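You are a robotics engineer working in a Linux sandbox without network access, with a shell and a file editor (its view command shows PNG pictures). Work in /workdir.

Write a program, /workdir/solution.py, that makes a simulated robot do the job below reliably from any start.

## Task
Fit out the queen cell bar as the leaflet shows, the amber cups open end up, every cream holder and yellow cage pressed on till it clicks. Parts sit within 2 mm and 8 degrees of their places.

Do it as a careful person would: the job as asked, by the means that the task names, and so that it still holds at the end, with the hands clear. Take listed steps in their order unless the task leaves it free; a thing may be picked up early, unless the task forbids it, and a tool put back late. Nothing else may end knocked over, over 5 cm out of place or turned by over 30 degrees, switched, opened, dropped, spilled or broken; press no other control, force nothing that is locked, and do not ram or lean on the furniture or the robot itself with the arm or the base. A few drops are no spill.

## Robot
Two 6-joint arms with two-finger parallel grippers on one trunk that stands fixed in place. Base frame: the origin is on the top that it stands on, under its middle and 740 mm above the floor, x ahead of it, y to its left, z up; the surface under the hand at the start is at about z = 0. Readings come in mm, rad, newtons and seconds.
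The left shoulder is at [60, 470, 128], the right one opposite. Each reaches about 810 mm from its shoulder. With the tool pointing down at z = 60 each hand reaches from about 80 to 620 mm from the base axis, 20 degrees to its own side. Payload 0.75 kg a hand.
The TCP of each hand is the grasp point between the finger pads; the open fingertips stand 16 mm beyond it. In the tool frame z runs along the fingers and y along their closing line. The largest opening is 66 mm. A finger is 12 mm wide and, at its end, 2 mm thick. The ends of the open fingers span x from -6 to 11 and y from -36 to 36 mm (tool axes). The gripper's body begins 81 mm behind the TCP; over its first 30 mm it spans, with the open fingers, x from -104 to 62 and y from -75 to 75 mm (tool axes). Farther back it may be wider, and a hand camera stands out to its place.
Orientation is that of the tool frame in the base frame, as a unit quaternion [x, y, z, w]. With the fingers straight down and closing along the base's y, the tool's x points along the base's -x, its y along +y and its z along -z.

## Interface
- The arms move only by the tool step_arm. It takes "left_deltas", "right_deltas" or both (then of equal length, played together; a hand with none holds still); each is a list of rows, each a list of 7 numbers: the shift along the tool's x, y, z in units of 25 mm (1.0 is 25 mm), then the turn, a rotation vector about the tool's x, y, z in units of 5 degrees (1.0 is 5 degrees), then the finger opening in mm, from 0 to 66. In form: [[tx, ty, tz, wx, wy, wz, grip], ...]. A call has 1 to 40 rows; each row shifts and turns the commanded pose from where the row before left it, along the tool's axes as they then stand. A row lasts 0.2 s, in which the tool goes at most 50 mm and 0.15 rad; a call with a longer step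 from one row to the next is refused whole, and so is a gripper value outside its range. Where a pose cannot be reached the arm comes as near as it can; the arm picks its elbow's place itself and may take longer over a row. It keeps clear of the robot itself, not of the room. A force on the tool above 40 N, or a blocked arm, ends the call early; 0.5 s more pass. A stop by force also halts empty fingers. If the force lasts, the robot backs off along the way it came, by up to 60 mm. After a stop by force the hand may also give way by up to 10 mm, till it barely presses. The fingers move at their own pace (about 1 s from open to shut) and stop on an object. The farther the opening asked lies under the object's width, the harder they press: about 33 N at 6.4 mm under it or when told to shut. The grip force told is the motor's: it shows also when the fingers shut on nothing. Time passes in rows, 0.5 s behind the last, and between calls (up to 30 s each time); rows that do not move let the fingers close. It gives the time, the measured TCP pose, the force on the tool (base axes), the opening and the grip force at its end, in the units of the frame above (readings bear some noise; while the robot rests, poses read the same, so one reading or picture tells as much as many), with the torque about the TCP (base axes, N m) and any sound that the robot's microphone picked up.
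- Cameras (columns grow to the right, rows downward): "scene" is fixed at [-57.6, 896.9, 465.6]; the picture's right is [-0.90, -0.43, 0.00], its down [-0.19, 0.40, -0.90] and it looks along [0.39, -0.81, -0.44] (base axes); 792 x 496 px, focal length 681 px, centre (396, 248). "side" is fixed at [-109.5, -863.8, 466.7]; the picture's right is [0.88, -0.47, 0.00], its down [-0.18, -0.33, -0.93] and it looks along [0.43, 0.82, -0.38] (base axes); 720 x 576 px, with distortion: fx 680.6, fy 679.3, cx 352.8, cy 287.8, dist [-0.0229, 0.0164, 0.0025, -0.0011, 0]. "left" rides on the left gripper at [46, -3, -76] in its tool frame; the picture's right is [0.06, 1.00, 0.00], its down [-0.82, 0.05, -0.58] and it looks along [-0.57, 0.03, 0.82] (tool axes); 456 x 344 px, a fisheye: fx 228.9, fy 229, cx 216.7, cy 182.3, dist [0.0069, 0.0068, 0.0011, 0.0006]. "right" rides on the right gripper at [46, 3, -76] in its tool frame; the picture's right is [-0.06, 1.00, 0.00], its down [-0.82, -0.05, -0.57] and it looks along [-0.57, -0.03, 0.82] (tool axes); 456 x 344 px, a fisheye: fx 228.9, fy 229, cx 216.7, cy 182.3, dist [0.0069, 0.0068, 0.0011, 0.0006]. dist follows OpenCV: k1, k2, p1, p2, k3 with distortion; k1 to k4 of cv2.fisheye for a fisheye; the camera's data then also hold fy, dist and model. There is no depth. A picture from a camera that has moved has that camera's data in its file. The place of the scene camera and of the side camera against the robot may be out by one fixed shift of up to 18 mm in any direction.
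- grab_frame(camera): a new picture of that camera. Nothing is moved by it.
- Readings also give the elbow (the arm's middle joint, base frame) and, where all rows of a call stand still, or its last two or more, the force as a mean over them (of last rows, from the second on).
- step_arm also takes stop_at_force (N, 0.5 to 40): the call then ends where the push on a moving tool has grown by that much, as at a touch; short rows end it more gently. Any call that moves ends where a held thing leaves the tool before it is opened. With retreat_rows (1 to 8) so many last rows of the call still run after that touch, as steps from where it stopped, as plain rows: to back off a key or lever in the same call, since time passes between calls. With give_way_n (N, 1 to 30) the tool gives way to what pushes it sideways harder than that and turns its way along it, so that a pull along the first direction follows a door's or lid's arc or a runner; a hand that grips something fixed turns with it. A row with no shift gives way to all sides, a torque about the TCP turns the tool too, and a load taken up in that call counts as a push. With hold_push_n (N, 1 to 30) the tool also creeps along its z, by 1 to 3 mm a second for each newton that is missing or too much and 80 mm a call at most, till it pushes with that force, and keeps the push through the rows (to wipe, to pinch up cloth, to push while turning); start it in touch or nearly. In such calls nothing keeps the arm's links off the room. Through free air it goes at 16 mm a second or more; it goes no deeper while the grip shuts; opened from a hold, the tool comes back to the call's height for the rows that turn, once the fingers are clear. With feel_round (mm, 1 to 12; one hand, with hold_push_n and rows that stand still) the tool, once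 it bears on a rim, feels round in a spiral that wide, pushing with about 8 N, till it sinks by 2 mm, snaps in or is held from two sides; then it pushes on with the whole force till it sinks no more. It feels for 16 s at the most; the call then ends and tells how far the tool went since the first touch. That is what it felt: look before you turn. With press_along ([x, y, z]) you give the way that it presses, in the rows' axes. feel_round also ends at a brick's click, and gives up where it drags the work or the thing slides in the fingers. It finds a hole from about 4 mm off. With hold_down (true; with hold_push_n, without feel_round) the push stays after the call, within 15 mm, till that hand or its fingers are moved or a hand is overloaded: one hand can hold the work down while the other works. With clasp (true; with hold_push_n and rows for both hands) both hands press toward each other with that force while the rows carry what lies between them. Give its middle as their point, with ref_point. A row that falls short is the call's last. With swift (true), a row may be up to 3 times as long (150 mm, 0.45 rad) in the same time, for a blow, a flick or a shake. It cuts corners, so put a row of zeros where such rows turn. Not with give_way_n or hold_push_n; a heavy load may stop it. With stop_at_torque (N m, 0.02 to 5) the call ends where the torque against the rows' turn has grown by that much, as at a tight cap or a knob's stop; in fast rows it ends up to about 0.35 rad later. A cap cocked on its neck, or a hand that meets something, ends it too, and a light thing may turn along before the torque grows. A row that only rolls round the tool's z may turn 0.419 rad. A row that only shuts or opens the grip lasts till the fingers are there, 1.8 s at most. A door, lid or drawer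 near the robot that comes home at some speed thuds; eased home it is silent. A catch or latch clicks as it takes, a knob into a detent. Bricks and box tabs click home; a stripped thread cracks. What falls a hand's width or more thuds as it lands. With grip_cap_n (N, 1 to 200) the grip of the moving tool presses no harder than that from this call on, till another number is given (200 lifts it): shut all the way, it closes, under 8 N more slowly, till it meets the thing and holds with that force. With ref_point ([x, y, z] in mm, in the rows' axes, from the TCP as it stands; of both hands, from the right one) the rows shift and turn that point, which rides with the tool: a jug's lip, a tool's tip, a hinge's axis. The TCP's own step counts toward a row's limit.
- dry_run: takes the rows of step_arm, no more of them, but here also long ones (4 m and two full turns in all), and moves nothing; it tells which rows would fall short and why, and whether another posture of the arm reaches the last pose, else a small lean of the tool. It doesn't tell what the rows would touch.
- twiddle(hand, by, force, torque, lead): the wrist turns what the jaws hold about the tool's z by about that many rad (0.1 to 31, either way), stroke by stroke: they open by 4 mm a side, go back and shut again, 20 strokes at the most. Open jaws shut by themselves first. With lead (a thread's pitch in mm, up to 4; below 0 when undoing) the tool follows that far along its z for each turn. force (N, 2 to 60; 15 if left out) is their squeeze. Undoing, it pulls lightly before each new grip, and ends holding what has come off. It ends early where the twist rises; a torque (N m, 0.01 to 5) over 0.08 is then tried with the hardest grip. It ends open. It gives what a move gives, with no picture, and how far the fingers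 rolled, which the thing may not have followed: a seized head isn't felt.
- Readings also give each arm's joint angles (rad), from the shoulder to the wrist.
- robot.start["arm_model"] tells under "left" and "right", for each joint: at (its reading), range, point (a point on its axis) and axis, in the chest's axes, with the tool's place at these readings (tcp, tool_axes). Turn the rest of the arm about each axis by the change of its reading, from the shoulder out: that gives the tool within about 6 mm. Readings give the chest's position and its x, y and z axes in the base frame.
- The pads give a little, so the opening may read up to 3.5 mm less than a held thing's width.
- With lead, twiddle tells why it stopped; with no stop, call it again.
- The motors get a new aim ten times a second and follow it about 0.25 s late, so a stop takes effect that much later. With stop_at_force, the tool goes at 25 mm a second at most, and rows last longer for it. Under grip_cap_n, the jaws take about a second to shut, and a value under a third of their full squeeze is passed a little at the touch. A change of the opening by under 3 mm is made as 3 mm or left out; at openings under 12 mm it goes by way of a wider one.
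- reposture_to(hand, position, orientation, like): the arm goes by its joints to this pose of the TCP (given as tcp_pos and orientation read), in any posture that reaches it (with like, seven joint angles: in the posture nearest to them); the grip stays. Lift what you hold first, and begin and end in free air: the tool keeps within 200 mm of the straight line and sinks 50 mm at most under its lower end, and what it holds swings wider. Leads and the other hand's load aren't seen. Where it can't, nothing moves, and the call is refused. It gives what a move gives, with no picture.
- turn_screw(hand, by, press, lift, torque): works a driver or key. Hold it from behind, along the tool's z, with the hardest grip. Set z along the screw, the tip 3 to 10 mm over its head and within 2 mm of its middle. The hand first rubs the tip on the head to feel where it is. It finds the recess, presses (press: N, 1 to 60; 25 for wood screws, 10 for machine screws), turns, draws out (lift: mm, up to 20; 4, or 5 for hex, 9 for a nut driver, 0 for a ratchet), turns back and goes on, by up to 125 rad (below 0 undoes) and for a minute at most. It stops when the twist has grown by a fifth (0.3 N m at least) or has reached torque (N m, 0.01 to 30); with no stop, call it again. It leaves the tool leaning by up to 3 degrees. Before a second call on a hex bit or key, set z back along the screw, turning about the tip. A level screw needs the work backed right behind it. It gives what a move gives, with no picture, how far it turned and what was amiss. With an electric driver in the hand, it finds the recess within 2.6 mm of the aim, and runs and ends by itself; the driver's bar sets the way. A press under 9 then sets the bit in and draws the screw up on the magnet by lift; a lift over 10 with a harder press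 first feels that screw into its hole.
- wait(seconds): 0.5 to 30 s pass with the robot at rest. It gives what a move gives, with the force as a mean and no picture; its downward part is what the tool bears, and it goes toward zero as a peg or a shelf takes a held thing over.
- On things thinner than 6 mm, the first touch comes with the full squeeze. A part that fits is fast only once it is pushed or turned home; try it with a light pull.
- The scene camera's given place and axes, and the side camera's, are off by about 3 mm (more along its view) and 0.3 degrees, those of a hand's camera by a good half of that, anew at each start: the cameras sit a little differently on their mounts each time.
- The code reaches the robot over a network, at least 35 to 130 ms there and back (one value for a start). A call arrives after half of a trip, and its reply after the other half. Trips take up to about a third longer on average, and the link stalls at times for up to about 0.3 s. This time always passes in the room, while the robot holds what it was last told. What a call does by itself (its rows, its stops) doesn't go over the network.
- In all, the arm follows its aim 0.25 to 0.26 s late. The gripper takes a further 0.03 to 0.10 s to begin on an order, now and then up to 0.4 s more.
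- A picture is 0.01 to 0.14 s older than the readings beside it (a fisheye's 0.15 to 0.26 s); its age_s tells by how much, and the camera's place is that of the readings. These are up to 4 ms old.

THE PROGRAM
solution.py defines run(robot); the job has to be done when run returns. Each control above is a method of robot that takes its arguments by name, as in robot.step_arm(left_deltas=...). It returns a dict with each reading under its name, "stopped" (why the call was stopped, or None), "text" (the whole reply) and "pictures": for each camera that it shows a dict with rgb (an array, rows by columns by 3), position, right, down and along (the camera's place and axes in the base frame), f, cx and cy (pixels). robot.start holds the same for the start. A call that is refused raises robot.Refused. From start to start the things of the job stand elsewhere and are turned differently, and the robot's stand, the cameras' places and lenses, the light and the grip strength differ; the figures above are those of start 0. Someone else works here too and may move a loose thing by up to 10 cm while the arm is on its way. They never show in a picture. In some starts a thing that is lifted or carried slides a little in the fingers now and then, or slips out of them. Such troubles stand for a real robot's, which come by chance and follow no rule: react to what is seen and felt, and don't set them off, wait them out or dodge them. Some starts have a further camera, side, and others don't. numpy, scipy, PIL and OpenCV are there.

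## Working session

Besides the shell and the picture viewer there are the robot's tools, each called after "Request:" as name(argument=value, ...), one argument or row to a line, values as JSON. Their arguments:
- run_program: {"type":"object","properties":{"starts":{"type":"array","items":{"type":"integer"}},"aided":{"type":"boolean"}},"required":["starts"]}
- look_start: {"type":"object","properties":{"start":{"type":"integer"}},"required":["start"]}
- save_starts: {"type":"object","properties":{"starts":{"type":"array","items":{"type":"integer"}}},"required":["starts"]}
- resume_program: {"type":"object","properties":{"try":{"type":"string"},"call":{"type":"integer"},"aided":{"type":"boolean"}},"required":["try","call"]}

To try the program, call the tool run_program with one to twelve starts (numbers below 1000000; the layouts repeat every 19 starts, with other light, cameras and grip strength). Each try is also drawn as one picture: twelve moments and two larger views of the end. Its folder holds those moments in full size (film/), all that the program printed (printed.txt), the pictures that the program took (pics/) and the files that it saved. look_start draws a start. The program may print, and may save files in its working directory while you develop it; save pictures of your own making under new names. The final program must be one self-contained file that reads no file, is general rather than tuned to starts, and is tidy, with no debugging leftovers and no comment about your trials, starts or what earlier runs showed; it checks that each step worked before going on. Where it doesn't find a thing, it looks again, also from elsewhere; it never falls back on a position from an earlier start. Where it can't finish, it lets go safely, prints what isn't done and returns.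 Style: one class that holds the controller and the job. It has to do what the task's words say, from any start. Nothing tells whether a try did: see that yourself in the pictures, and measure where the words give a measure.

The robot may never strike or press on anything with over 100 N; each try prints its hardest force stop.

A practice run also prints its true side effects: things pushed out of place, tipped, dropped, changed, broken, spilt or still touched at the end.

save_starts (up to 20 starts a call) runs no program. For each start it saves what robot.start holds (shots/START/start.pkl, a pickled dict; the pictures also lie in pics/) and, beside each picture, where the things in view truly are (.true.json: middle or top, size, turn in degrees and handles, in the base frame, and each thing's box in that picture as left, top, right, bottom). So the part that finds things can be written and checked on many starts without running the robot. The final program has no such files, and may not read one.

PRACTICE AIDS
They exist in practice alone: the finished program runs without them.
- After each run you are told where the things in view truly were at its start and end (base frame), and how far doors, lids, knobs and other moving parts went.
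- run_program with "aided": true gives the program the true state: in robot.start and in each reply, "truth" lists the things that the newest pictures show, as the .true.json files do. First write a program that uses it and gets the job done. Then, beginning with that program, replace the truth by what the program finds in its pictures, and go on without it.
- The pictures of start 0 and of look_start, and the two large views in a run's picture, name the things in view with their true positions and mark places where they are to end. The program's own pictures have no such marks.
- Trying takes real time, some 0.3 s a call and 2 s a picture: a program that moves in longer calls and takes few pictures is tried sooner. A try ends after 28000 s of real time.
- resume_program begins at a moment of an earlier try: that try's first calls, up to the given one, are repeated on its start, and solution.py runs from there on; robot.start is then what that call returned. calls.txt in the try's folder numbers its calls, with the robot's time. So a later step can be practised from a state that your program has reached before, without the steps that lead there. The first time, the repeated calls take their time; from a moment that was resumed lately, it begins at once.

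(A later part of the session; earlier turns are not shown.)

```bash
cd /workdir && cp clean.py solution.py && sed -n 1,480p solution.py
```

```text
"""Fits out the queen cell bar: holders on the studs, cups in the holders, cages over the cups."""
import contextlib
import functools
import itertools
from types import SimpleNamespace as Record

import cv2
import numpy as np
from scipy import ndimage
from scipy.spatial.transform import Rotation

HANDS = ("left", "right")
MOVING_JOINTS = [0, 1, 3, 4, 5, 6]
FINE_JOINTS = [1, 3, 4]
EX, EY, UP = np.eye(3)
TOOL_DOWN = np.diag([-1.0, 1.0, -1.0])

# The arm: masses in kg, give of the joints in rad per N m, their slack in rad (bare, per N m).
LINK_MASSES = (0.8, 0.7, 0.8)
JOINT_GIVE = np.array([0.0, 3.4, 2.8, 0.0, 0.0, 0.0]) * 1e-3
JOINT_SLACK = np.array([4.8, 2.5, 6.8, 2.2, 1.5, 4.0]) * 1e-3
SLACK_PER_LOAD = np.array([0.0, 1.35, 0.0, 0.0, 0.0, 0.0]) * 1e-3
LINK_FLEX = np.array([0.0, 0.0, 1.5, 3.0, 2.5, 0.0]) * 1e-3
# A joint that is farther than this from where its command should put it has been held back.
MOST_BIAS = 0.03
# How far a joint's command has to lead its reading, in rad, for each N m that it is to press with.
JOINT_YIELD = np.array([23.3, 3.8, 4.4, 100.0, 27.0, 96.0]) * 1e-3
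# Spread of the calibration's unknowns: joint offsets, flex of the links, camera shift, camera turn.
CALIBRATION_SPREAD = np.r_[0.02, 0.02, 0.02, 0.05, 0.05, 0.07, 0.0007, 0.0012, 0.003, 0.003,
                           [2.0] * 3, [0.004] * 3]

# One finger's outline as its camera sees it (tool frame, y from the pad's face, mm):
# outer knuckle, near corner of the tip, far corner of the tip, far edge of the pad.
FINGER_OUTLINE = np.array([[17.6, 19.3, -30.5], [7.6, 0.0, 18.0], [-2.0, 0.0, 18.0], [-20.6, 4.5, -43.3]])

# The hand's hull (tool frame, mm). A finger's sections: z, least x, greatest x, thickness, margin.
FINGER_SECTIONS = ((17, -5, 11, 3, 0), (7, -7, 12, 7, 1), (-5, -11, 14, 11, 2), (-18, -15, 16, 16, 3),
                   (-32, -19, 18, 21, 4), (-48, -23, 23, 27, 6), (-64, -25, 25, 32, 8))
BODY_HULL = np.array([[x, y, z, 10] for x in np.linspace(-104, 62, 9) for y in np.linspace(-75, 75, 8)
                      for z in (-81, -111, -150) if z == -81 or x in (-104, 62) or abs(y) == 75])
FINGERTIP, TIP_HALF_WIDTH = np.array([2.5, 0.0, 17.0]), 8.0
PITCHES = (-55, -45, -30, -15, 0, 15, 25, 35)
PITCH_LIMITS = (-70.0, 50.0)
# The tilts at which a part can be set down on the table, and the cost of the moves that are then still to come.
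RESTS = ((0, 12), (90, 28), (-90, 28), (180, 45))
APPROACH = 30.0
PUSHES = range(6, 28, 3)
# Where a part that lands on a rim is tried next (tool axes, mm).
SEARCH = np.array([[0, 0, 0], [0, 0, 0], [1, 0, 0], [-1, 0, 0], [0, 1, 0], [0, -1, 0], [0, 0, 0]])
MOST_ROUNDS = 100
# Ways round an obstacle, smallest first: the arm is raised, drawn in or stretched out, and swung aside.
DETOURS = sorted((np.array([swing, -lift - 0.6 * fold, fold, 0, 0, 0])
                  for lift in (0, 0.06, 0.13, 0.22, 0.35, 0.5, 0.8) for fold in (0, -0.3, 0.4, -0.6, 0.8, 1.3)
                  for swing in (0, -0.15, 0.15, -0.4, 0.4)), key=lambda detour: np.abs(detour) @ [3, 2, 1, 0, 0, 0])

# The jig in its own frame (y along the bar), as boxes: y of the middle, half x, half y, foot, top.
JIG_FOOT = 0.9
SOCKET_YS = (-75.0, -25.0, 25.0, 75.0)
JIG_BOXES = np.array([[0, 34.3, 144.1, 0, 19.3], [0, 13.1, 129.7, 19.3, 31.6]]
                     + [[y, 12.3, 12.35, 31.6, 32.8] for y in SOCKET_YS]
                     + [[y, 27.8, 7.8, 32.5, 34.5] for y in (-116, 116)]) + [0, 0, 0, JIG_FOOT, JIG_FOOT]
PLATE_TOP = JIG_BOXES[2, 4]

# Where the left hand looks over the table from (x, y, pitch); the right one mirrors it.
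OVERVIEW_STOPS = ((260, 420, 5), (380, 450, -8), (380, 200, -8), (270, 120, 5), (150, 210, 3))
OVERVIEW_SHIFTS = (0, 0, -50, 40, -90)
HEADINGS = np.arange(-180.0, 180.0, 20.0)
PLAN_CELL = 3.0
PLAN_GRID = np.moveaxis(np.mgrid[-60:730:PLAN_CELL, -750:660:PLAN_CELL], 0, -1)
# The boards' looks and half sizes; the leaflet's half width and lean.
BOARDS = {"green": (60.0, 110.0, 2.5), "brown": (25.0, 100.0, 11.0)}
LEAFLET_HALF, LEAFLET_LEAN = 210.0, 34.0

# Light wood: lightness, redness and blueness as logarithms, and how far cameras and light may take them.
WOOD_TONES, WOOD_TONE_SPREAD = np.array([5.1, 0.21, -0.32]), np.array([0.7, 0.16, 0.22])

# The parts, in mm about their middles, in the order in which they are fitted.
# seat: the height of a fitted part's middle over the socket plate. entry: how much higher it first meets anything.
# rim: held up higher than this over its seat, it has missed the mouth. inside: this low it has surely found it.
# touch: a push of this many newtons tells that it bears on something.
# width: what the fingers read when they hold it. squeeze: their force.
# pitch: the best pitch of the tool to fit it, and the cost of each degree off. slant: how aslant it may be set down.
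# holds: where along its axis the fingertips go when it stands, and when it lies.
# pixel, scale: the grain at which it is matched. least: the score of a match that is to be believed.
# vague: by how many degrees its lean in one picture may be wrong. slots: how many ring its side.
# profile: radius and height of each corner from the foot's middle to the top's, and the shade of the face after it.
SHAPES = {
    "holder": Record(
        radius=11.0, half=8.0, seat=8.0, entry=8.0, rim=8.5, inside=2.5, touch=6, clicks=True,
        width=21.0, squeeze=200, pitch=(0, 1.5), slant=20, holds=((-4, -2, 0), (0.5,)),
        pixel=0.5, scale=2.0, least=60, vague=9, slots=0,
        profile=np.array([[0, -0.5, -0.7], [7, -0.5, -0.8], [7, -8, 0], [11, -8, -0.45], [11, 3, -0.36],
                          [9.5, 3, -0.2], [9.5, 6.7, -0.08], [8.05, 8, 0], [7.05, 8, 0], [6.1, 6.6, -0.5],
                          [6.1, 3.5, -0.29], [0, 3.5, 0]])),
    "cup": Record(
        radius=6.0, half=6.5, seat=17.8, entry=5.0, rim=3.0, inside=0.0, touch=10, clicks=False,
        width=11.0, squeeze=12, pitch=(15, 0.4), slant=15, holds=((0.5, 2), (-2.5,)),
        pixel=0.4, scale=2.0, least=70, vague=9, slots=0,
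        profile=np.array([[0, -6.5, 0], [4.9, -6.5, -0.1], [5.5, 6.5, 0], [4, 6.5, -0.93], [3.6, -5, -1.3],
                          [0, -5, 0]])),
    "cage": Record(
        radius=11.5, half=34.0, seat=45.3, entry=13.0, rim=3.7, inside=2.5, touch=6, clicks=True,
        width=21.0, squeeze=200, pitch=(0, 1.5), slant=0, holds=((12, 18), (8, 0, 18, -8, -18, 26, -26)),
        pixel=0.8, scale=4.0, least=700, vague=1, slots=8,
        profile=np.array([[0, 32, -0.7], [9.4, 32, -0.65], [9.4, -34, 0], [11, -34, 0], [11, -24.2, -0.15],
                          [10.8, 26.6, 0], [10.8, 34, 0], [0, 34, 0]])),
}
KINDS = list(SHAPES)
# How a rendering's layers (outline, shade, normals, rim of the outline) usually show in the likeness and in
# the lightness: their strengths, the spread of these, and the picture's noise.
LAYER_MODELS = ((np.array([0.85, 0, 0, 0, 0, 0]), np.array([0.06, 0.1, 0.01, 0.01, 0.01, 0.3]), 0.25),
                (np.array([0, 1.0, 0, 0, 0.22, 0]), np.array([0.4, 0.06, 0.1, 0.1, 0.1, 0.1]), 0.2))
SLOTTED_FACE = 4


def unit(v):
    v = np.asarray(v, float)
    return v / np.maximum(np.linalg.norm(v, axis=-1, keepdims=True), 1e-12)


def turn(vector):
    """The rotation matrix of a rotation vector."""
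    return cv2.Rodrigues(np.asarray(vector, float))[0]


def turn_of(matrix):
    return Rotation.from_matrix(matrix).as_rotvec()


def about(axis, degrees):
    return turn(np.radians(degrees) * np.asarray(axis, float))


def tool_axes(heading, pitch):
    """The tool pointing down, its camera away from the heading; a pitch below 0 points it toward the heading."""
    return about(UP, heading) @ TOOL_DOWN @ about(EY, pitch)


def bearing(vector):
    return np.degrees(np.arctan2(vector[1], vector[0]))


def wrap(degrees):
    return (degrees + 180) % 360 - 180


def angle_between(a, b):
    return np.degrees(np.arccos(np.clip(np.dot(unit(a), unit(b)), -1, 1)))


def nearest_rotation(matrix):
    u, _, vt = np.linalg.svd(np.asarray(matrix, float))
    return u @ vt


def frame_of(axis):
    """Some right-handed axes whose third is this direction."""
    x, y, z = axis / np.linalg.norm(axis)
    sign = 1.0 if z >= 0 else -1.0
    k = -1 / (sign + z)
    return np.array([[1 + sign * x * x * k, x * y * k, x], [sign * x * y * k, sign + y * y * k, y], [-sign * x, -y, z]])


def rim_points(axis, radius, half):
    """Points round both ends and the middle of a cylinder."""
    angles = np.linspace(0, 2 * np.pi, 8, endpoint=False)
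    points = np.array([[radius * np.cos(a), radius * np.sin(a), h] for a in angles for h in (-half, 0, half)])
    return points @ frame_of(axis).T


def outline_of(part):
    shape = SHAPES[part.kind]
    return part.centre + rim_points(part.axis, shape.radius, shape.half)


def likely_part(kind, centre, axis, promise, doubt=5.0, known=False):
    """A loose part: how well worth a look it is, how far (mm) it may be off, and whether it has been measured."""
    return Record(kind=kind, centre=centre, axis=axis, promise=promise, doubt=doubt, known=known)


def apart(a, b):
    """The level distance between two points."""
    return np.linalg.norm((a - b)[:2])


def reach_down(kind, axis):
    """How far below its middle a part's lowest point lies."""
    return SHAPES[kind].half * abs(axis[2]) + SHAPES[kind].radius * np.hypot(*axis[:2])


def lean_of(held):
    """The pitch of the tool at which the part that it holds is upright."""
    return np.degrees(np.arctan2(held.axis[0], -held.axis[2]))


def loose_ways(axis, across, height, tilt):
    """The ways in which a part that is not held may be off."""
    return np.r_[np.c_[np.diag([across, across, height]), np.zeros((3, 3))],
                 np.c_[np.zeros((2, 3)), frame_of(axis)[:, :2].T * tilt]]


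def jacobian(function, x, steps):
    """The function's value at x and its derivatives by forward differences."""
    value = function(x)
    columns = [(function(x + step * e) - value) / step for step, e in zip(steps, np.eye(len(x)))]
    return value, np.array(columns).T


def sample(image, pixels, interpolation=cv2.INTER_LINEAR):
    pixels = np.asarray(pixels, np.float32)
    return cv2.remap(image, pixels[..., 0], pixels[..., 1], interpolation)


def to_pixels(lens, points):
    """Projects points of the camera's frame through a fisheye."""
    radius = np.maximum(np.hypot(points[..., 0], points[..., 1]), 1e-9)
    theta = np.arctan2(radius, points[..., 2])
    bent = theta * np.polyval([*lens.dist[::-1], 1.0], theta ** 2)
    return points[..., :2] * (bent / radius)[..., None] * lens.focal + lens.centre


def to_rays(lens, pixels):
    flat = (np.asarray(pixels, float) - lens.centre) / lens.focal
    bent = np.maximum(np.linalg.norm(flat, axis=-1), 1e-9)
    theta = bent
    for _ in range(8):
        theta = bent / np.polyval([*lens.dist[::-1], 1.0], theta ** 2)
    return np.concatenate([flat * (np.sin(theta) / bent)[..., None], np.cos(theta)[..., None]], -1)


def rays_hit_box(points, eye, low, high):
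    """Tells for each point whether the box lies between it and the eye."""
    way = eye - points + 1e-9
    first, second = (low - points) / way, (high - points) / way
    enter, leave = np.minimum(first, second).max(1), np.maximum(first, second).min(1)
    return (enter < leave) & (leave > 0) & (enter < 1)


def ramp(values, low, high):
    return np.clip((values - low) / (high - low), 0, 1)


def likeness(kind, tones):
    """From 0 to 1, how much each pixel's tones are those of a thing of this kind."""
    light, red, blue = np.moveaxis(tones, -1, 0)
    green = -red - 0.6 * blue
    if kind == "cage":
        return ramp(blue, -0.25, -0.8) * ramp(green, -0.05, 0.25)
    if kind == "cup":
        return np.maximum(ramp(red, 0.1, 0.3) * ramp(blue, -0.12, -0.42),
                          ramp(red - 0.2 * np.minimum(light + 1.7, 0), 0.38, 0.5))
    if kind == "far cup":
        return np.maximum(likeness("cup", tones), 0.7 * ramp(red, 0.07, 0.2) * ramp(light, -0.8, -0.55))
    if kind == "holder":
        green = blur(green, 1.0)
        return ramp(green, 0.008, 0.028) * ramp(green, 0.16, 0.1) * ramp(red, 0.08, 0.02) * ramp(light, -2.3, -1.8)
    if kind == "far holder":
        return opened(likeness("holder", tones) * ramp(light, -1.3, -0.9), 5)
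    if kind == "green":
        return ramp(red, -0.2, -0.35) * ramp(green, 0.15, 0.3)
    if kind == "brown":
        return ramp(red, 0.1, 0.25) * ramp(blue, -0.6, -0.35)
    if kind == "table":
        return ramp(np.abs(red), 0.12, 0.06) * ramp(np.abs(blue), 0.16, 0.1) * ramp(light, -0.7, -0.5)
    if kind == "jig":
        return ramp(light, -0.35, -0.75) * ramp(red, -0.05, 0.05) - 0.4
    return ramp(blue, 0.07, 0.16) * ramp(light, -0.8, -0.5)


def render(shape, centre, axis, eye, rays, softness):
    """The layers of a part's look along rays from an eye."""
    frame = frame_of(axis)
    origin, ways = (eye - centre) @ frame, rays.reshape(-1, 3) @ frame
    flat, toward = (ways[:, :2] ** 2).sum(1), ways[:, :2] @ origin[:2]
    near = np.flatnonzero(toward ** 2 >= flat * (origin[:2] @ origin[:2] - shape.radius ** 2))
    ways, flat, toward = ways[near], flat[near], toward[near]
    corners, edges = shape.profile[:-1, :2], np.diff(shape.profile[:, :2], axis=0)
    outward, upward = unit(edges[:, ::-1] * [1, -1]).T[..., None]
    gap = outward * corners[:, :1] + upward * (corners[:, 1:] - origin[2])
    a = outward ** 2 * flat - (upward * ways[:, 2]) ** 2 + 1e-15
    b = outward ** 2 * toward + upward * ways[:, 2] * gap
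    c = outward ** 2 * (origin[:2] @ origin[:2]) - gap ** 2
    depths = (-b - np.sign(outward) * np.sqrt(np.maximum(b * b - a * c, 0))) / a
    radii = np.sqrt(np.maximum(origin[:2] @ origin[:2] + depths * (2 * toward + depths * flat), 1e-9))
    across, up = radii - corners[:, :1], origin[2] + depths * ways[:, 2] - corners[:, 1:]
    along = (across * edges[:, :1] + up * edges[:, 1:]) / (edges ** 2).sum(1, keepdims=True)
    depths[(np.abs(across * outward + up * upward) > 1e-3) | (np.abs(along - 0.5) > 0.5)] = np.inf
    hit = np.flatnonzero(depths.min(0) < np.inf)
    face = depths[:, hit].argmin(0)
    points = origin + depths[face, hit, None] * ways[hit]
    normals = np.c_[points[:, :2] / radii[face, hit, None] * outward[face], upward[face]] @ frame.T
    layers = np.zeros((rays[..., 0].size, 5), np.float32)
    ripple = np.cos(2 * np.pi * shape.slots * along[face, hit]) * (face == SLOTTED_FACE) * bool(shape.slots)
    layers[near[hit]] = np.c_[np.ones(len(hit)), shape.profile[face, 2] * (1 - ripple), normals]
    layers = blur(layers.reshape(*rays.shape[:2], 5), softness)
    return np.dstack([layers, 4 * layers[..., 0] * (1 - layers[..., 0])])


def blur(image, sigma):
    return cv2.GaussianBlur(image, (0, 0), sigma)


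def opened(image, width):
    """The image without its bright specks and lines of less than this width."""
    disc = cv2.getStructuringElement(cv2.MORPH_ELLIPSE, (width, width))
    return cv2.morphologyEx(blur(image, 0.7), cv2.MORPH_OPEN, disc)


def match_plan(plan, pattern, reach, yaws):
    """For each cell of a plan, the best score of a pattern of weights(x, y), and the turn that gives it."""
    count = int(reach / PLAN_CELL)
    grid = np.moveaxis(np.mgrid[-count:count + 1, -count:count + 1], 0, -1) * PLAN_CELL
    patterns = [pattern(*np.moveaxis(grid @ about(UP, yaw)[:2, :2], -1, 0)).astype(np.float32) for yaw in yaws]
    scores = np.array([cv2.filter2D(plan, -1, weights, borderType=cv2.BORDER_CONSTANT) for weights in patterns])
    return scores.max(0), np.asarray(yaws)[scores.argmax(0)]


def best_match(plan, pattern, reach, yaws):
    """The score, place and turn of a pattern's best match in a plan."""
    scores, turns = match_plan(plan, pattern, reach, yaws)
    cell = np.unravel_index(scores.argmax(), scores.shape)
    return scores[cell], np.r_[PLAN_GRID[cell], 0], turns[cell]


def slab_pattern(half_x, half_y, rim, x, y):
    """A rectangle against its surroundings."""
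    outside = np.maximum(np.abs(x) - half_x, np.abs(y) - half_y)
    inner = ramp(outside, PLAN_CELL / 2, -PLAN_CELL / 2)
    outer = (1 - inner) * (outside < rim)
    return inner / inner.sum() - 1.5 * outer / outer.sum()


def leaflet_pattern(x, y):
    """The strip over the leaflet's foot against the table before and beside it."""
    strip = (x > 0) & (x < 24) & (np.abs(y) < LEAFLET_HALF)
    around = (np.abs(x) < 24) & (np.abs(y) < LEAFLET_HALF + 30) & ~strip
    return strip / strip.sum() - around / around.sum()


def jig_pattern(x, y):
    """The jig's dark base and plates against its light bar and the table."""
    x, y = np.abs(x), np.abs(y)
    base = (x < 35) & (y < 145)
    light = (x < 13) & (y < 130) & (np.abs(np.abs(y - 50) - 25) > 12)
    return (base - 2.5 * light - 0.8 * ((x < 52) & (y < 175) & ((x > 39) | (y > 150)))) / base.sum()


def box(middle, axes, half):
    return np.r_[middle, np.ravel(axes), half]


def distances(points, boxes):
    """From each point to the nearest of the boxes."""
    local = np.matmul(points - boxes[:, None, :3], boxes[:, 3:12].reshape(-1, 3, 3))
    beyond = np.abs(local) - boxes[:, None, 12:]
    return (np.linalg.norm(np.maximum(beyond, 0), axis=-1) + np.minimum(beyond.max(-1), 0)).min(0)


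def hidden(points, eye, boxes):
    """Tells for each point whether one of the boxes hides it from the eye."""
    frames = [(each[:3], each[3:12].reshape(3, 3), each[12:]) for each in boxes]
    return np.any([rays_hit_box((points - middle) @ axes, (eye - middle) @ axes, -half, half)
                   for middle, axes, half in frames], 0)


@functools.lru_cache(None)
def hand_hull(opening):
    """Spheres (x, y, z, radius) that cover the fingers and the gripper's body."""
    fingers = [[x, side * (opening / 2 + y), z, margin] for z, low, high, thickness, margin in FINGER_SECTIONS
               for x in np.linspace(low, high, 3) for y in (0, thickness) for side in (-1, 1)]
    return np.r_[fingers, BODY_HULL]


class Setback(Exception):
    """A step did not work; the job looks again and goes on."""


class QueenCellBar:
    """The controller of both arms and the job."""

    def __init__(self, robot):
        self.robot = robot
        self.troubles = (Setback, robot.Refused, np.linalg.LinAlgError)
        self.reply = robot.start
        self.arms = {hand: self.build_arm(hand) for hand in HANDS}
        self.jig = None
        self.jig_sightings = []
        self.fixtures = {}
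        self.table = np.ones(PLAN_GRID.shape[:2], np.float32)
        self.parts = []
        self.misses = []
        self.clicks = 0
        self.calibrated = False
        self.sockets = [Record(y=y, stack=[]) for y in SOCKET_YS]

    # ------------------------------------------------------------------ kinematics

    def build_arm(self, hand):
        """Takes an arm's dimensions from the robot's own model."""
        start = self.robot.start
        model = start["arm_model"][hand]
        chest = np.array(start["chest axes"], float).T
        points = np.array(model["point"], float)[MOVING_JOINTS] @ chest.T + start["chest position"]
        tcp = chest @ model["tcp"] + start["chest position"]
        shoulder, elbow, wrist = points[1], points[2], points[4]
        upper = np.linalg.norm(elbow - shoulder)
        side = chest @ model["axis"][1]
        lean = np.arctan2((elbow - shoulder) @ np.cross(side, UP), (elbow - shoulder)[2])
        arm = Record(hand=hand, shoulder=shoulder, upper=upper, fore=np.linalg.norm(wrist - elbow),
                     tool=np.linalg.norm(tcp - wrist), crank=lean - model["at"][1],
                     sense=np.sign(model["axis"][0][2]), limits=np.array(model["range"])[MOVING_JOINTS],
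                     calibration=np.zeros(len(CALIBRATION_SPREAD)), finger_fit=None,
                     bias=np.zeros(6), play=np.zeros(6), grip=66.0, held=None, lens=None, table_tones=[],
                     snags=[], parked=False)
        arm.q = self.read_joints(arm)
        arm.home = self.posture(arm, shoulder * [1, 0.9, 0] + [200, 0, 300], TOOL_DOWN)
        arm.command = arm.q + self.sag(arm, arm.q)
        return arm

    @staticmethod
    def chain(arm, q):
        """The tool's place and axes at these joint angles, with a point and the axis of each joint."""
        base = turn(UP * arm.sense * q[0])
        side = base[:, 1]
        elbow = arm.shoulder + arm.upper * (base @ [np.sin(q[1] + arm.crank), 0, np.cos(q[1] + arm.crank)])
        fore = base @ turn(EY * (q[1] + q[2])) @ turn(UP * arm.sense * q[3])
        wrist = elbow + arm.fore * fore[:, 2]
        axes = fore @ turn(EY * q[4]) @ turn(UP * arm.sense * q[5])
        return (wrist + arm.tool * axes[:, 2], axes,
                np.array([arm.shoulder, arm.shoulder, elbow, wrist, wrist, wrist]),
                np.array([UP * arm.sense, side, side, fore[:, 2] * arm.sense, fore[:, 1], axes[:, 2] * arm.sense]))

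    @staticmethod
    def posture(arm, place, axes):
        """The joint angles that reach a pose, the wrist always bent the same way; None if it is too far."""
        reach = place - arm.tool * axes[:, 2] - arm.shoulder
        span, a, b = np.linalg.norm(reach), arm.upper, arm.fore
        if not abs(a - b) + 1 < span < a + b - 1e-3:
            return None
        heading, slope = np.arctan2(reach[1], reach[0]), np.arctan2(np.hypot(*reach[:2]), reach[2])
        shoulder = slope - np.arccos((a * a + span * span - b * b) / (2 * a * span)) - arm.crank
        fore = slope + np.arccos((b * b + span * span - a * a) / (2 * b * span))
        w = (turn(UP * heading) @ turn(EY * fore)).T @ axes
        return np.array([arm.sense * heading, shoulder, fore - shoulder, arm.sense * np.arctan2(w[1, 2], w[0, 2]),
                         np.arccos(np.clip(w[2, 2], -1, 1)), arm.sense * np.arctan2(w[2, 1], -w[2, 0])])

    def loads(self, arm, q):
        """The torque that the arm's own weight puts on each joint, in N m."""
        place, axes, points, joint_axes = self.chain(arm, q)
        centres = (0.4 * points[1] + 0.6 * points[2], (points[2] + points[4]) / 2, place - 110 * axes[:, 2])
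        torques = np.zeros(6)
        for mass, centre, carriers in zip(LINK_MASSES, centres, (2, 3, 6)):
            lever = (centre - points[:carriers]) * 9.81e-3 * mass
            torques[:carriers] += lever[:, 0] * joint_axes[:carriers, 1] - lever[:, 1] * joint_axes[:carriers, 0]
        return torques

    def sag(self, arm, q):
        return -JOINT_GIVE * self.loads(arm, q)

    def slack(self, arm, q):
        return JOINT_SLACK + SLACK_PER_LOAD * np.abs(self.loads(arm, q))

    def joint_errors(self, arm, q, calibration=None):
        """How far the links truly stand from the motors' readings."""
        calibration = arm.calibration if calibration is None else calibration
        return calibration[:6] + (LINK_FLEX + np.r_[0, calibration[6:10], 0]) * self.loads(arm, q)

    def pose(self, arm, q=None, calibration=None):
        """The tool's true place and axes at these readings (by default the present ones)."""
        q = arm.q if q is None else q
        return self.chain(arm, q + self.joint_errors(arm, q, calibration))[:2]

    def solve(self, arm, place, axes):
        """The readings at which the tool truly has this pose, or None."""
        q = self.posture(arm, place, axes)
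        return None if q is None else q - self.joint_errors(arm, q)

    def read_joints(self, arm):
        """The joint readings, refined by the finer reading of the tool's pose."""
        rough = np.array(self.reply[f"{arm.hand}_joint angles"], float)[MOVING_JOINTS]
```

```bash
cd /workdir && sed -n 481,930p solution.py
```

```text
        axes = Rotation.from_quat(self.reply[f"{arm.hand}_orientation"]).as_matrix()
        return self.refine_joints(arm, rough, np.array(self.reply[f"{arm.hand}_tcp_pos"], float), axes, 0.002)

    def refine_joints(self, arm, rough, place, axes, axes_spread):
        now, now_axes, points, joint_axes = self.chain(arm, rough)
        rows = np.r_[np.cross(joint_axes, now - points).T / 0.1, joint_axes.T / axes_spread, np.eye(6) / 0.002]
        gaps = np.r_[(place - now) / 0.1, turn_of(axes @ now_axes.T) / axes_spread, np.zeros(6)]
        return rough + np.linalg.lstsq(rows, gaps, rcond=None)[0]

    # ------------------------------------------------------------------ motion

    def take(self, reply):
        """Notes a reply's readings, and where each joint stands within its slack."""
        self.reply = reply
        heard = [line for line in reply["text"].splitlines() if line.startswith("heard")]
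        self.clicks += any("snap" in line or "click" in line for line in heard)
        for arm in self.arms.values():
            arm.q = self.read_joints(arm)
            lag, slack = arm.command - arm.q - self.sag(arm, arm.q), self.slack(arm, arm.q)
            arm.play = np.clip(lag - arm.bias, -slack, slack)
            arm.bias = np.clip(lag - arm.play, -MOST_BIAS, MOST_BIAS)
        return reply

    @staticmethod
    def snag(arm, q, reason):
        """A setback in a posture, which is shunned from now on."""
        arm.snags.append(q)
        return Setback(reason)

    def opening(self, arm):
        return self.reply[f"{arm.hand}_opening"]

    def push(self, arm):
        """The force with which the tool bears down."""
        return self.reply[f"{arm.hand}_ft_force"][2]

    def between(self, arm, start, end, step=30.0):
        """Joint angles evenly spaced from start to end, each a short row from the one before."""
        swing = np.abs(end - start)
        length = np.linalg.norm(self.chain(arm, end)[0] - self.chain(arm, start)[0])
        count = int(max(length / step, swing.sum() / 0.14, swing[:3].max() / 0.06)) + 1
        return list(np.linspace(start, end, count + 1)[1:])

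    def send(self, arm, commands, rest=0, **options):
        """Plays a list of joint commands as rows of step_arm, then some rows that stand still."""
        knots = [arm.command, *commands]
        commands = [q for a, b in zip(knots, knots[1:]) for q in self.between(arm, a, b)] + [knots[-1]] * rest
        for first in range(0, len(commands), 40):
            batch = commands[first:first + 40]
            poses = [self.chain(arm, q)[:2] for q in [arm.command] + batch]
            rows = [[*(axes.T @ (end - start) / 25), *(np.degrees(turn_of(axes.T @ end_axes)) / 5), arm.grip]
                    for (start, axes), (end, end_axes) in zip(poses, poses[1:])]
            reply = self.robot.step_arm(**{f"{arm.hand}_deltas": np.array(rows).tolist()}, **options)
            arm.command = batch[-1]
            self.take(reply)
            if reply["stopped"]:
                arm.command, arm.bias = arm.q, np.zeros(6)
                raise self.snag(arm, arm.q, reply["stopped"])
        return self.reply

    def aim_for(self, arm, q, motion):
        """The command that brings the joints to q, each coming from the side that its motion tells."""
        play = np.where(np.abs(motion) > 4e-4, np.sign(motion) * self.slack(arm, q), arm.play)
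        return q + self.sag(arm, q) + arm.bias + play

    def glide(self, arm, place, axes=None, step=8.0):
        """Moves the tool along a straight line to a pose."""
        here, here_axes = self.pose(arm)
        swing = np.zeros(3) if axes is None else turn_of(axes @ here_axes.T)
        count = int(max(np.linalg.norm(place - here) / step, np.linalg.norm(swing) / 0.08)) + 1
        path = [arm.q]
        for share in np.arange(1, count + 1) / count:
            q = self.solve(arm, here + share * (place - here), turn(share * swing) @ here_axes)
            if q is None or np.abs(q - path[-1]).max() > 0.6:
                raise Setback("a place is out of reach")
            path.append(q)
        return self.send(arm, [self.aim_for(arm, q, q - arm.q) for q in path[1:]])

    def reposture(self, arm, q):
        """Goes by the joints to these readings; this also makes the commanded pose known again."""
        command = q + self.sag(arm, q)
        place, axes = self.chain(arm, command)[:2]
        reply = self.robot.reposture_to(hand=arm.hand, position=place.tolist(),
                                        orientation=Rotation.from_matrix(axes).as_quat().tolist(),
                                        like=np.insert(command, 2, 0.0).tolist())
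        arm.command, arm.bias = command, np.zeros(6)
        return self.take(reply)

    def tool_point(self, arm, tip):
        """Where a point of the tool is, and the rates at which the joints shift it and turn the tool."""
        place, axes, points, joint_axes = self.chain(arm, arm.q + self.joint_errors(arm, arm.q))
        point = place + axes @ tip
        return point, np.r_[np.cross(joint_axes, point - points).T, joint_axes.T]

    def settle(self, arm, place, axes, tip, tolerance, height_tolerance, tries):
        """Nudges the joints till a point of the tool lies where that pose would put it."""
        goal = place + axes @ tip
        weights = np.r_[1, 1, tolerance / height_tolerance, [25.0] * 3]
        for attempt in range(tries + 1):
            point, rates = self.tool_point(arm, tip)
            error = np.r_[goal - point, turn_of(axes @ self.pose(arm)[1].T)]
            if attempt == tries or (np.linalg.norm(error[:2]) < tolerance and abs(error[2]) < height_tolerance
                                    and np.linalg.norm(error[3:]) < 0.025):
                return error[:3]
            rates = rates * weights[:, None]
            choices = []
            for used in itertools.product((0, 1), repeat=3):
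                free = np.array(used + (1, 1, 1), bool)
                motion = np.zeros(6)
                motion[free] = np.linalg.solve(rates[:, free].T @ rates[:, free] + 30 * np.eye(free.sum()),
                                               rates[:, free].T @ (error * weights))
                reversals = (motion[:3] * arm.play[:3] < 0).sum()
                cost = ((rates @ motion - error * weights) ** 2).sum() + (0.3 * sum(used) + reversals) * tolerance ** 2
                choices.append((cost, motion))
            motion = min(choices, key=lambda choice: choice[0])[1]
            self.send(arm, [self.aim_for(arm, arm.q + motion, motion)])

    def set_grip(self, arm, opening, **options):
        arm.grip = min(float(opening), 66.0)
        return self.send(arm, [], rest=2, **options)

    # ------------------------------------------------------------------ pictures

    def look(self, arm):
        """A picture of this hand's camera, once the arm is at rest."""
        self.send(arm, [], rest=1)
        return self.make_view(arm, self.robot.grab_frame(camera=arm.hand)["pictures"][arm.hand])

    def make_view(self, arm, picture):
        """A picture with its pose: the place from the readings that moves also go by, the turn from the camera."""
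        axes = nearest_rotation(np.array([picture["right"], picture["down"], picture["along"]]).T)
        image = np.asarray(picture["rgb"], np.float32)
        tcp, hand_axes = self.chain(arm, arm.q)[:2]
        if arm.lens is None:
            lens = Record(focal=np.array([picture["f"], picture["fy"]]), dist=list(picture["dist"]),
                          centre=np.array([picture["cx"], picture["cy"]]),
                          place=hand_axes.T @ (picture["position"] - tcp), axes=hand_axes.T @ axes)
            lens.rays = to_rays(lens, np.moveaxis(np.indices(image.shape[:2])[::-1], 0, -1))
            arm.lens = lens
        q = self.refine_joints(arm, arm.q, tcp, axes @ arm.lens.axes.T, 0.0003)
        view = self.place_view(Record(arm=arm, lens=arm.lens, q=q, image=image, opening=self.opening(arm)))
        view.tones = self.tones(view)
        return view

    @staticmethod
    def mount(arm, calibration=None):
        """The camera's true place and axes in the tool's frame."""
        calibration = arm.calibration if calibration is None else calibration
        return arm.lens.place + calibration[10:13], turn(calibration[13:16]) @ arm.lens.axes

    def camera_pose(self, arm, q, calibration=None):
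        tcp, hand_axes = self.pose(arm, q, calibration)
        place, axes = self.mount(arm, calibration)
        return tcp + hand_axes @ place, hand_axes @ axes

    def place_view(self, view):
        """Gives a view the camera pose that the calibration now tells, and a mask of what the fingers leave free."""
        view.eye, view.axes = self.camera_pose(view.arm, view.q)
        view.free = self.free_pixels(view.arm, view.opening, margin=1.0 if view.arm.finger_fit else 3.5)
        return view

    @staticmethod
    def tones(view):
        """Each pixel's lightness against the table's, and its redness and blueness against those of wood as light."""
        red, green, blue = np.moveaxis(np.log(blur(view.image, 0.6) + 6), -1, 0)
        tones = np.stack([green, red - green, blue - green], -1)
        downward = view.lens.rays @ view.axes[2] < -0.6
        wood = view.free & downward & (np.abs(tones - WOOD_TONES) < WOOD_TONE_SPREAD).all(-1)
        if wood.sum() > 3000 and len(view.arm.table_tones) < 9:
            view.arm.table_tones.append(np.median(tones[wood], 0))
        tones -= np.median(view.arm.table_tones or [WOOD_TONES], 0).astype(np.float32)
        even = cv2.morphologyEx(blur(green, 1.0), cv2.MORPH_GRADIENT, np.ones((5, 5))) < 0.06
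        plain = tones[cv2.erode((wood & even).astype(np.uint8), np.ones((7, 7))) > 0]
        levels = np.arange(-0.2, 0.5, 0.04)
        bands = [plain[np.abs(plain[:, 0] - level) < 0.03] for level in levels]
        curve = np.array([[-0.3, 0, 0]] + [np.median(band, 0) for band in bands if len(band) > 300])
        for channel in (1, 2):
            tones[..., channel] -= np.interp(tones[..., 0], curve[:, 0], curve[:, channel])
        return tones

    def free_pixels(self, arm, opening, margin):
        eye, axes = self.mount(arm)
        ahead = unit(axes[:, 2] * [1, 0, 1])
        frame = np.array([EY, np.cross(ahead, EY), ahead]).T
        rays = arm.lens.rays @ axes.T @ frame
        across, down = np.moveaxis(rays[..., :2] / np.maximum(rays[..., 2:], 1e-3), -1, 0)
        free = arm.lens.rays[..., 2] > np.cos(np.radians(57))
        for side in (-1, 1):
            outline = ((FINGER_OUTLINE + [0, opening / 2, 0]) * [1, side, 1] - eye) @ frame
            knuckle, near, far, heel = outline[:, :2] / outline[:, 2:] * [side, 1]
            beyond = far + 4 * (heel - far)
            slack = margin / 100
            inner = np.interp(down, [near[1], far[1], beyond[1]], [near[0], far[0], beyond[0]])
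            upper = np.interp(side * across, [near[0], knuckle[0]], [near[1], knuckle[1] - 0.01])
            free &= (side * across < inner - slack) | (down < upper - slack)
        return free

    @staticmethod
    def project(view, points):
        return to_pixels(view.lens, (np.asarray(points, float) - view.eye) @ view.axes)

    @staticmethod
    def is_free(view, pixels):
        return sample(view.free.astype(np.uint8), np.atleast_2d(pixels)[None] if np.ndim(pixels) < 3 else pixels,
                      cv2.INTER_NEAREST).reshape(np.shape(pixels)[:-1]) > 0

    def without(self, view, outlines):
        """The view with what lies within these outlines of points counted as hidden."""
        covered = np.zeros(view.free.shape, np.uint8)
        for outline in outlines:
            cv2.fillConvexPoly(covered, cv2.convexHull(self.project(view, outline).astype(np.int32)), 1)
        return Record(**{**vars(view), "free": view.free & ~ndimage.binary_dilation(covered, iterations=4)})

    @staticmethod
    def find_edges(view, pixels, normals, reach):
        """Along each normal, the offset and height of the steepest rise in brightness."""
        offsets = np.arange(-reach - 1, reach + 1.01, 0.5)
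        profiles = sample(view.image[..., 1], pixels[:, None] + offsets[:, None] * normals[:, None], cv2.INTER_CUBIC)
        rises = profiles[:, 2:] - profiles[:, :-2]
        best = rises[:, 1:-1].argmax(1) + 1
        before, peak, after = (rises[np.arange(len(pixels)), best + k] for k in (-1, 0, 1))
        shift = 0.25 * (before - after) / np.minimum(before - 2 * peak + after, -1e-6)
        return offsets[best + 1] + np.clip(shift, -0.5, 0.5), np.where((peak >= before) & (peak >= after), peak, 0)

    def fit_edges(self, view, points, tangents, brighter, camera, prior, reaches, usable):
        """Fits the six numbers of camera(x) so that the model's edges meet those in the picture."""
        def pixels_of(x, these):
            eye, axes = camera(x)
            return to_pixels(view.lens, (these - eye) @ axes)

        x = np.zeros(6)
        for reach in reaches:
            pixels = pixels_of(x, points)
            normals = unit(pixels_of(x, points + tangents) - pixels)[:, ::-1] * [1, -1]
            normals *= np.sign(((pixels_of(x, points + brighter) - pixels) * normals).sum(1))[:, None]
            offsets, rises = self.find_edges(view, pixels, normals, reach)
            tried = usable(pixels + normals * (reach + 1)) & usable(pixels - normals * (reach + 1))
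            good = tried & (rises > 4)
            if good.sum() < 12:
                return None
            found = (pixels + normals * offsets[:, None])[good]
            for _ in range(4):
                gaps, rates = jacobian(lambda y: ((pixels_of(y, points[good]) - found) * normals[good]).sum(1),
                                       x, [1e-2] * 3 + [1e-4] * 3)
                weights = 1 / (1 + (gaps / (reach / 4)) ** 2) / (0.5 * reach) ** 2
                information = rates.T @ (rates * weights[:, None])
                x = x - np.linalg.solve(information + prior, rates.T @ (gaps * weights) + prior @ x)
        close = (np.abs(gaps) < 0.7).sum()
        return Record(x=x, information=information, count=close, share=close / tried.sum())

    # ------------------------------------------------------------------ the jig and the calibration

    def fit_fingers(self, view):
        """Finds from the open fingers' outline how the camera sits on the gripper."""
        points, tangents, outward = [], [], []
        for side in (-1, 1):
            outline = (FINGER_OUTLINE + [0, view.opening / 2, 0]) * [1, side, 1]
            for a, b, shares, away in ((0, 1, np.linspace(0.35, 0.95, 14), EX),
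                                       (1, 2, np.linspace(0.25, 0.75, 5), -side * EY),
                                       (2, 3, np.linspace(0.05, 0.8, 18), -side * EY)):
                points += [outline[a] + share * (outline[b] - outline[a]) for share in shares]
                tangents += [unit(outline[b] - outline[a])] * len(shares)
                outward += [away] * len(shares)
        arm = view.arm
        return self.fit_edges(view, np.array(points), np.array(tangents), np.array(outward),
                              lambda x: self.mount(arm, np.r_[np.zeros(10), x]), np.diag(CALIBRATION_SPREAD[10:] ** -2),
                              (12, 6, 3, 2), lambda pixels: np.ones(len(pixels), bool))

    def jig_edges(self, eye):
        """Points on the jig's contrasting edges that an eye sees, their directions and their brighter sides."""
        base_ys = np.arange(-140, 141, 5.0)
        gap_ys = np.r_[[y + d for y in (-50, 0, 50) for d in range(-9, 10, 3)],
                       [y + d for y in (-98, 98) for d in range(-6, 7, 3)]]
        across = np.arange(-9, 10, 3.0)
        edges = [(0, 0, -1, base_ys[np.abs(base_ys) > 48], 1), (0, 0, 1, base_ys, 1)]
        for side in (-1, 1):
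            edges += [(0, 1, side, np.arange(-30, 31, 5.0), 1), (1, 0, side, gap_ys, -1), (1, 1, side, across, -1)]
            edges += [(plate, 1, side, across, 1) for plate in range(2, 6)]
            for clamp in (6, 7):
                edges += [(clamp, 1, side, np.array([-25, -22, -19, 19, 22, 25]), -1),
                          (clamp, 0, side, np.arange(-5, 6, 3.3), -1)]
        points, outward, brighter, owners = [], [], [], []
        for block, axis, side, spots, sign in edges:
            middle, half_x, half_y, foot, top = JIG_BOXES[block]
            normal = side * np.eye(3)[axis]
            face = middle * EY + normal * (half_x, half_y)[axis]
            height = foot if (eye - face) @ normal > 0 else top
            points += [face + spot * np.eye(3)[1 - axis] + height * UP for spot in spots]
            outward += [normal] * len(spots)
            brighter += [sign * normal] * len(spots)
            owners += [block] * len(spots)
        points, owners, seen = np.array(points), np.array(owners), np.ones(len(points), bool)
        stacks = [block for socket in self.sockets for block in self.stack_blocks(socket)]
        for block, (middle, half_x, half_y, foot, top) in enumerate([*JIG_BOXES, *stacks]):
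            margin = np.where((owners == block) | (block < 2) | ((owners == 1) & (block < 6)), -0.2, 1.0)[:, None]
            seen &= ~rays_hit_box(points, eye, np.array([-half_x, middle - half_y, foot]) - margin,
                                  np.array([half_x, middle + half_y, top]) + margin)
        return points[seen], np.cross(UP, np.array(outward)[seen]), np.array(brighter)[seen]

    @staticmethod
    def jig_frame(jig):
        return np.array([jig[0], jig[1], 0.0]), turn(UP * jig[2])

    def seat(self, socket, kind=None):
        """The middle of a part of this kind when it sits on a socket; without a kind, that of the plate."""
        origin, axes = self.jig_frame(self.jig)
        return origin + axes @ [0, socket.y, PLATE_TOP + (SHAPES[kind].seat if kind else 0)]

    def align(self, view, points, brighter, axes, search):
        """The camera's axes, turned by up to so many pixels, at which edge points best part bright from dark."""
        shifts, found = np.array(list(itertools.product(range(-search, search + 1), repeat=2))), []
        for roll in np.arange(-(search // 9), search // 9 + 1) * 0.045:
            rolled = axes @ turn(UP * roll)
            bright, dark = (to_pixels(view.lens, (points + side * brighter) @ rolled) + shifts[:, None]
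                            for side in (3, -3))
            contrast = sample(view.image[..., 1], bright) - sample(view.image[..., 1], dark)
            scores = (contrast * self.is_free(view, bright) * self.is_free(view, dark)).sum(1)
            du, dv = shifts[scores.argmax()]
            found.append((scores.max(), rolled @ turn(np.array([dv, -du, 0]) / view.lens.focal[0])))
        return max(found, key=lambda match: match[0])[1]

    def fit_jig(self, view, jig, spread, search):
        """The camera's pose in the jig's frame; spread is how far (mm, rad) it may be from the expected one."""
        origin, jig_axes = self.jig_frame(jig)
        eye, axes = jig_axes.T @ (view.eye - origin), jig_axes.T @ view.axes
        points, tangents, brighter = self.jig_edges(eye)
        axes = self.align(view, points - eye, brighter, axes, search)
        fit = self.fit_edges(view, points, tangents, brighter, lambda x: (eye + x[:3], turn(x[3:]) @ axes),
                             np.diag(np.repeat(spread, 3) ** -2.0), (5, 4, 3, 2, 1.5),
                             lambda pixels: self.is_free(view, pixels))
        if fit is None or fit.count < 45 or fit.share < 0.6:
            return None
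        fit.eye, fit.axes, fit.arm, fit.q = eye + fit.x[:3], turn(fit.x[3:]) @ axes, view.arm, view.q
        return fit

    def calibrate(self):
        """Solves for both arms' errors and the jig's place from all sightings of the jig and the fingers."""
        size = len(CALIBRATION_SPREAD)
        state = np.r_[self.arms["left"].calibration, self.arms["right"].calibration, self.jig]
        prior = np.diag(np.r_[CALIBRATION_SPREAD, CALIBRATION_SPREAD, 1e3, 1e3, 1.0] ** -2.0)
        scatter = np.diag(np.repeat([0.4, 0.0015], 3) ** 2)
        steps = np.r_[CALIBRATION_SPREAD * 1e-3, 1e-2, 1e-2, 1e-5]
        for _ in range(3):
            normal, slope = prior.copy(), prior @ np.r_[state[:-3], 0, 0, 0]
            for k, arm in enumerate(self.arms.values()):
                if arm.finger_fit:
                    own = slice(k * size + 10, k * size + 16)
                    normal[own, own] += arm.finger_fit.information
                    slope[own] += arm.finger_fit.information @ (state[own] - arm.finger_fit.x)
            for fit in self.jig_sightings:
                def gap(unknowns):
                    eye, axes = self.camera_pose(fit.arm, fit.q, unknowns[:size])
                    origin, jig_axes = self.jig_frame(unknowns[size:])
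                    return np.r_[jig_axes.T @ (eye - origin) - fit.eye, turn_of(jig_axes.T @ axes @ fit.axes.T)]

                own = np.r_[np.arange(size) + size * HANDS.index(fit.arm.hand), 2 * size + np.arange(3)]
                error, rates = jacobian(gap, state[own], steps)
                weight = np.linalg.inv(np.linalg.inv(fit.information + 1e-6 * np.eye(6)) + scatter)
                fit.misfit = error @ weight @ error
                weight /= 1 + fit.misfit / 200 if len(self.jig_sightings) > 6 and fit.settled else 1
                fit.settled = True
                normal[np.ix_(own, own)] += rates.T @ weight @ rates
                slope[own] += rates.T @ weight @ error
            state = state - np.linalg.solve(normal, slope)
        self.arms["left"].calibration, self.arms["right"].calibration, self.jig = np.split(state, [size, 2 * size])

    # ------------------------------------------------------------------ keeping clear

    @staticmethod
    def stand_boxes(arm):
        """Boxes that make up the eight-sided foot and column of an arm."""
        return [box(arm.shoulder * [1, 1, 0], about(UP, yaw), [radius, radius * np.tan(np.pi / 8), top])
                for radius, top in ((102, 15), (62, 165)) for yaw in (0, 45, 90, 135)]

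    def robot_boxes(self):
        """Boxes round the robot's middle post and the stands of its arms."""
        post = [box([0, 0, 0], np.eye(3), [48, 48, 55]), box([0, 0, 70], np.eye(3), [33, 33, 60]),
                box([-75, 0, 330], about(EY, -20), [22, 22, 220])]
        return post + [each for arm in self.arms.values() for each in self.stand_boxes(arm)]

    def jig_boxes(self, blocks, margin=0.0):
        origin, axes = self.jig_frame(self.jig)
        return [box(origin + axes @ [0, y, top / 2], axes, np.array([half_x, half_y, top / 2]) + margin)
                for y, half_x, half_y, _, top in blocks]

    def obstacles(self, leave_out=None):
        """Boxes round all that stands on the table, but for one part or socket."""
        boxes = self.robot_boxes() + [each for fixture in self.fixtures.values() for each in fixture]
        if self.jig is not None:
            boxes += self.jig_boxes(self.jig_blocks(leave_out))
        for part in self.parts:
            if part is not leave_out and part.doubt < 10:
                shape = SHAPES[part.kind]
                half = np.array([shape.radius, shape.radius, shape.half]) + part.doubt
                boxes.append(box(part.centre, frame_of(part.axis), half))
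        return np.array(boxes)

    def jig_blocks(self, leave_out=None):
        """The jig's boxes, with those round its clamp screws and round what stands on each socket."""
        blocks = [*JIG_BOXES, *([y, 28, 8, 0, PLATE_TOP + 7] for y in JIG_BOXES[6:, 0])]
        sockets = [socket for socket in self.sockets if socket is not leave_out]
        return blocks + [block for socket in sockets for block in self.stack_blocks(socket)]

    @staticmethod
    def stack_blocks(socket):
        shapes = [SHAPES[kind] for kind in socket.stack]
        return [[socket.y, 7, 7, PLATE_TOP, PLATE_TOP + 7]] + [
            [socket.y, shape.radius, shape.radius, PLATE_TOP, PLATE_TOP + shape.seat + shape.half] for shape in shapes]

    def levels(self, points):
        """The height of the table, board or jig under each point."""
        boards = [self.fixtures[kind][0] for kind in BOARDS if kind in self.fixtures]
        boxes = np.array(self.jig_boxes(self.jig_blocks()) + boards)
        local = np.matmul(points - boxes[:, None, :3], boxes[:, 3:12].reshape(-1, 3, 3))
        return ((np.abs(local) < boxes[:, None, 12:])[..., :2].all(-1) * 2 * boxes[:, None, 14]).max(0)

    def clearance(self, arm, q, boxes, opening, load=None):
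        """The least distance of arm, hand and load from the table and the boxes; below 0 if the arm meets itself."""
        place, axes, joints, _ = self.chain(arm, q + self.joint_errors(arm, q))
        hull = hand_hull(opening)
        if load:
            hull = np.r_[hull, np.insert(outline_of(load), 3, 1.0, axis=1)]
        hand = place + hull[:, :3] @ axes.T
        shoulder, elbow, wrist = joints[1], joints[2], joints[4]
        points = np.r_[hand, np.linspace(elbow, wrist, 9), np.linspace(wrist, place - 150 * axes[:, 2], 3)]
        radii = np.r_[hull[:, 3], np.full(12, 45.0)]
        room = np.minimum(points[:, 2], distances(points, boxes)) - radii
        links = np.array([box((a + b) / 2, frame_of(b - a), [20, 20, np.linalg.norm(b - a) / 2 - 30])
                          for a, b in ((shoulder, elbow), (elbow, wrist))])
        return room.min() if distances(hand[hull[:, 2] > -120], links).min() > 0 else -50.0

    @staticmethod
    def strain(arm, q):
        """A cost for joints near their limits, a straight wrist or elbow, and a rolled forearm."""
        margin = min((q - arm.limits[:, 0]).min(), (arm.limits[:, 1] - q).min())
        wrist, elbow = q[4], q[2] - arm.crank
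        if margin < 0.06 or wrist < 0.25 or elbow < 0.2:
            return np.inf
        return 12 * (max(0.25 - margin, 0) + max(0.5 - wrist, 0) + max(0.5 - elbow, 0)) + 0.6 * abs(q[3])

    def stance(self, arm, place, axes, boxes, opening, rise=APPROACH, least=0.5):
        """The posture, with its cost, in which the arm can go down to a pose from just above it; or None."""
        q = self.solve(arm, place, axes)
        above = self.solve(arm, place + rise * UP, axes) if rise and q is not None else q
        if above is None or np.abs(above - q).max() > 0.7:
            return None
        cost = max(self.strain(arm, q), self.strain(arm, above))
        rooms = []
        for each in [q, above] if rise else [q]:
            rooms.append(self.clearance(arm, each, boxes, opening) if cost < np.inf else -np.inf)
```

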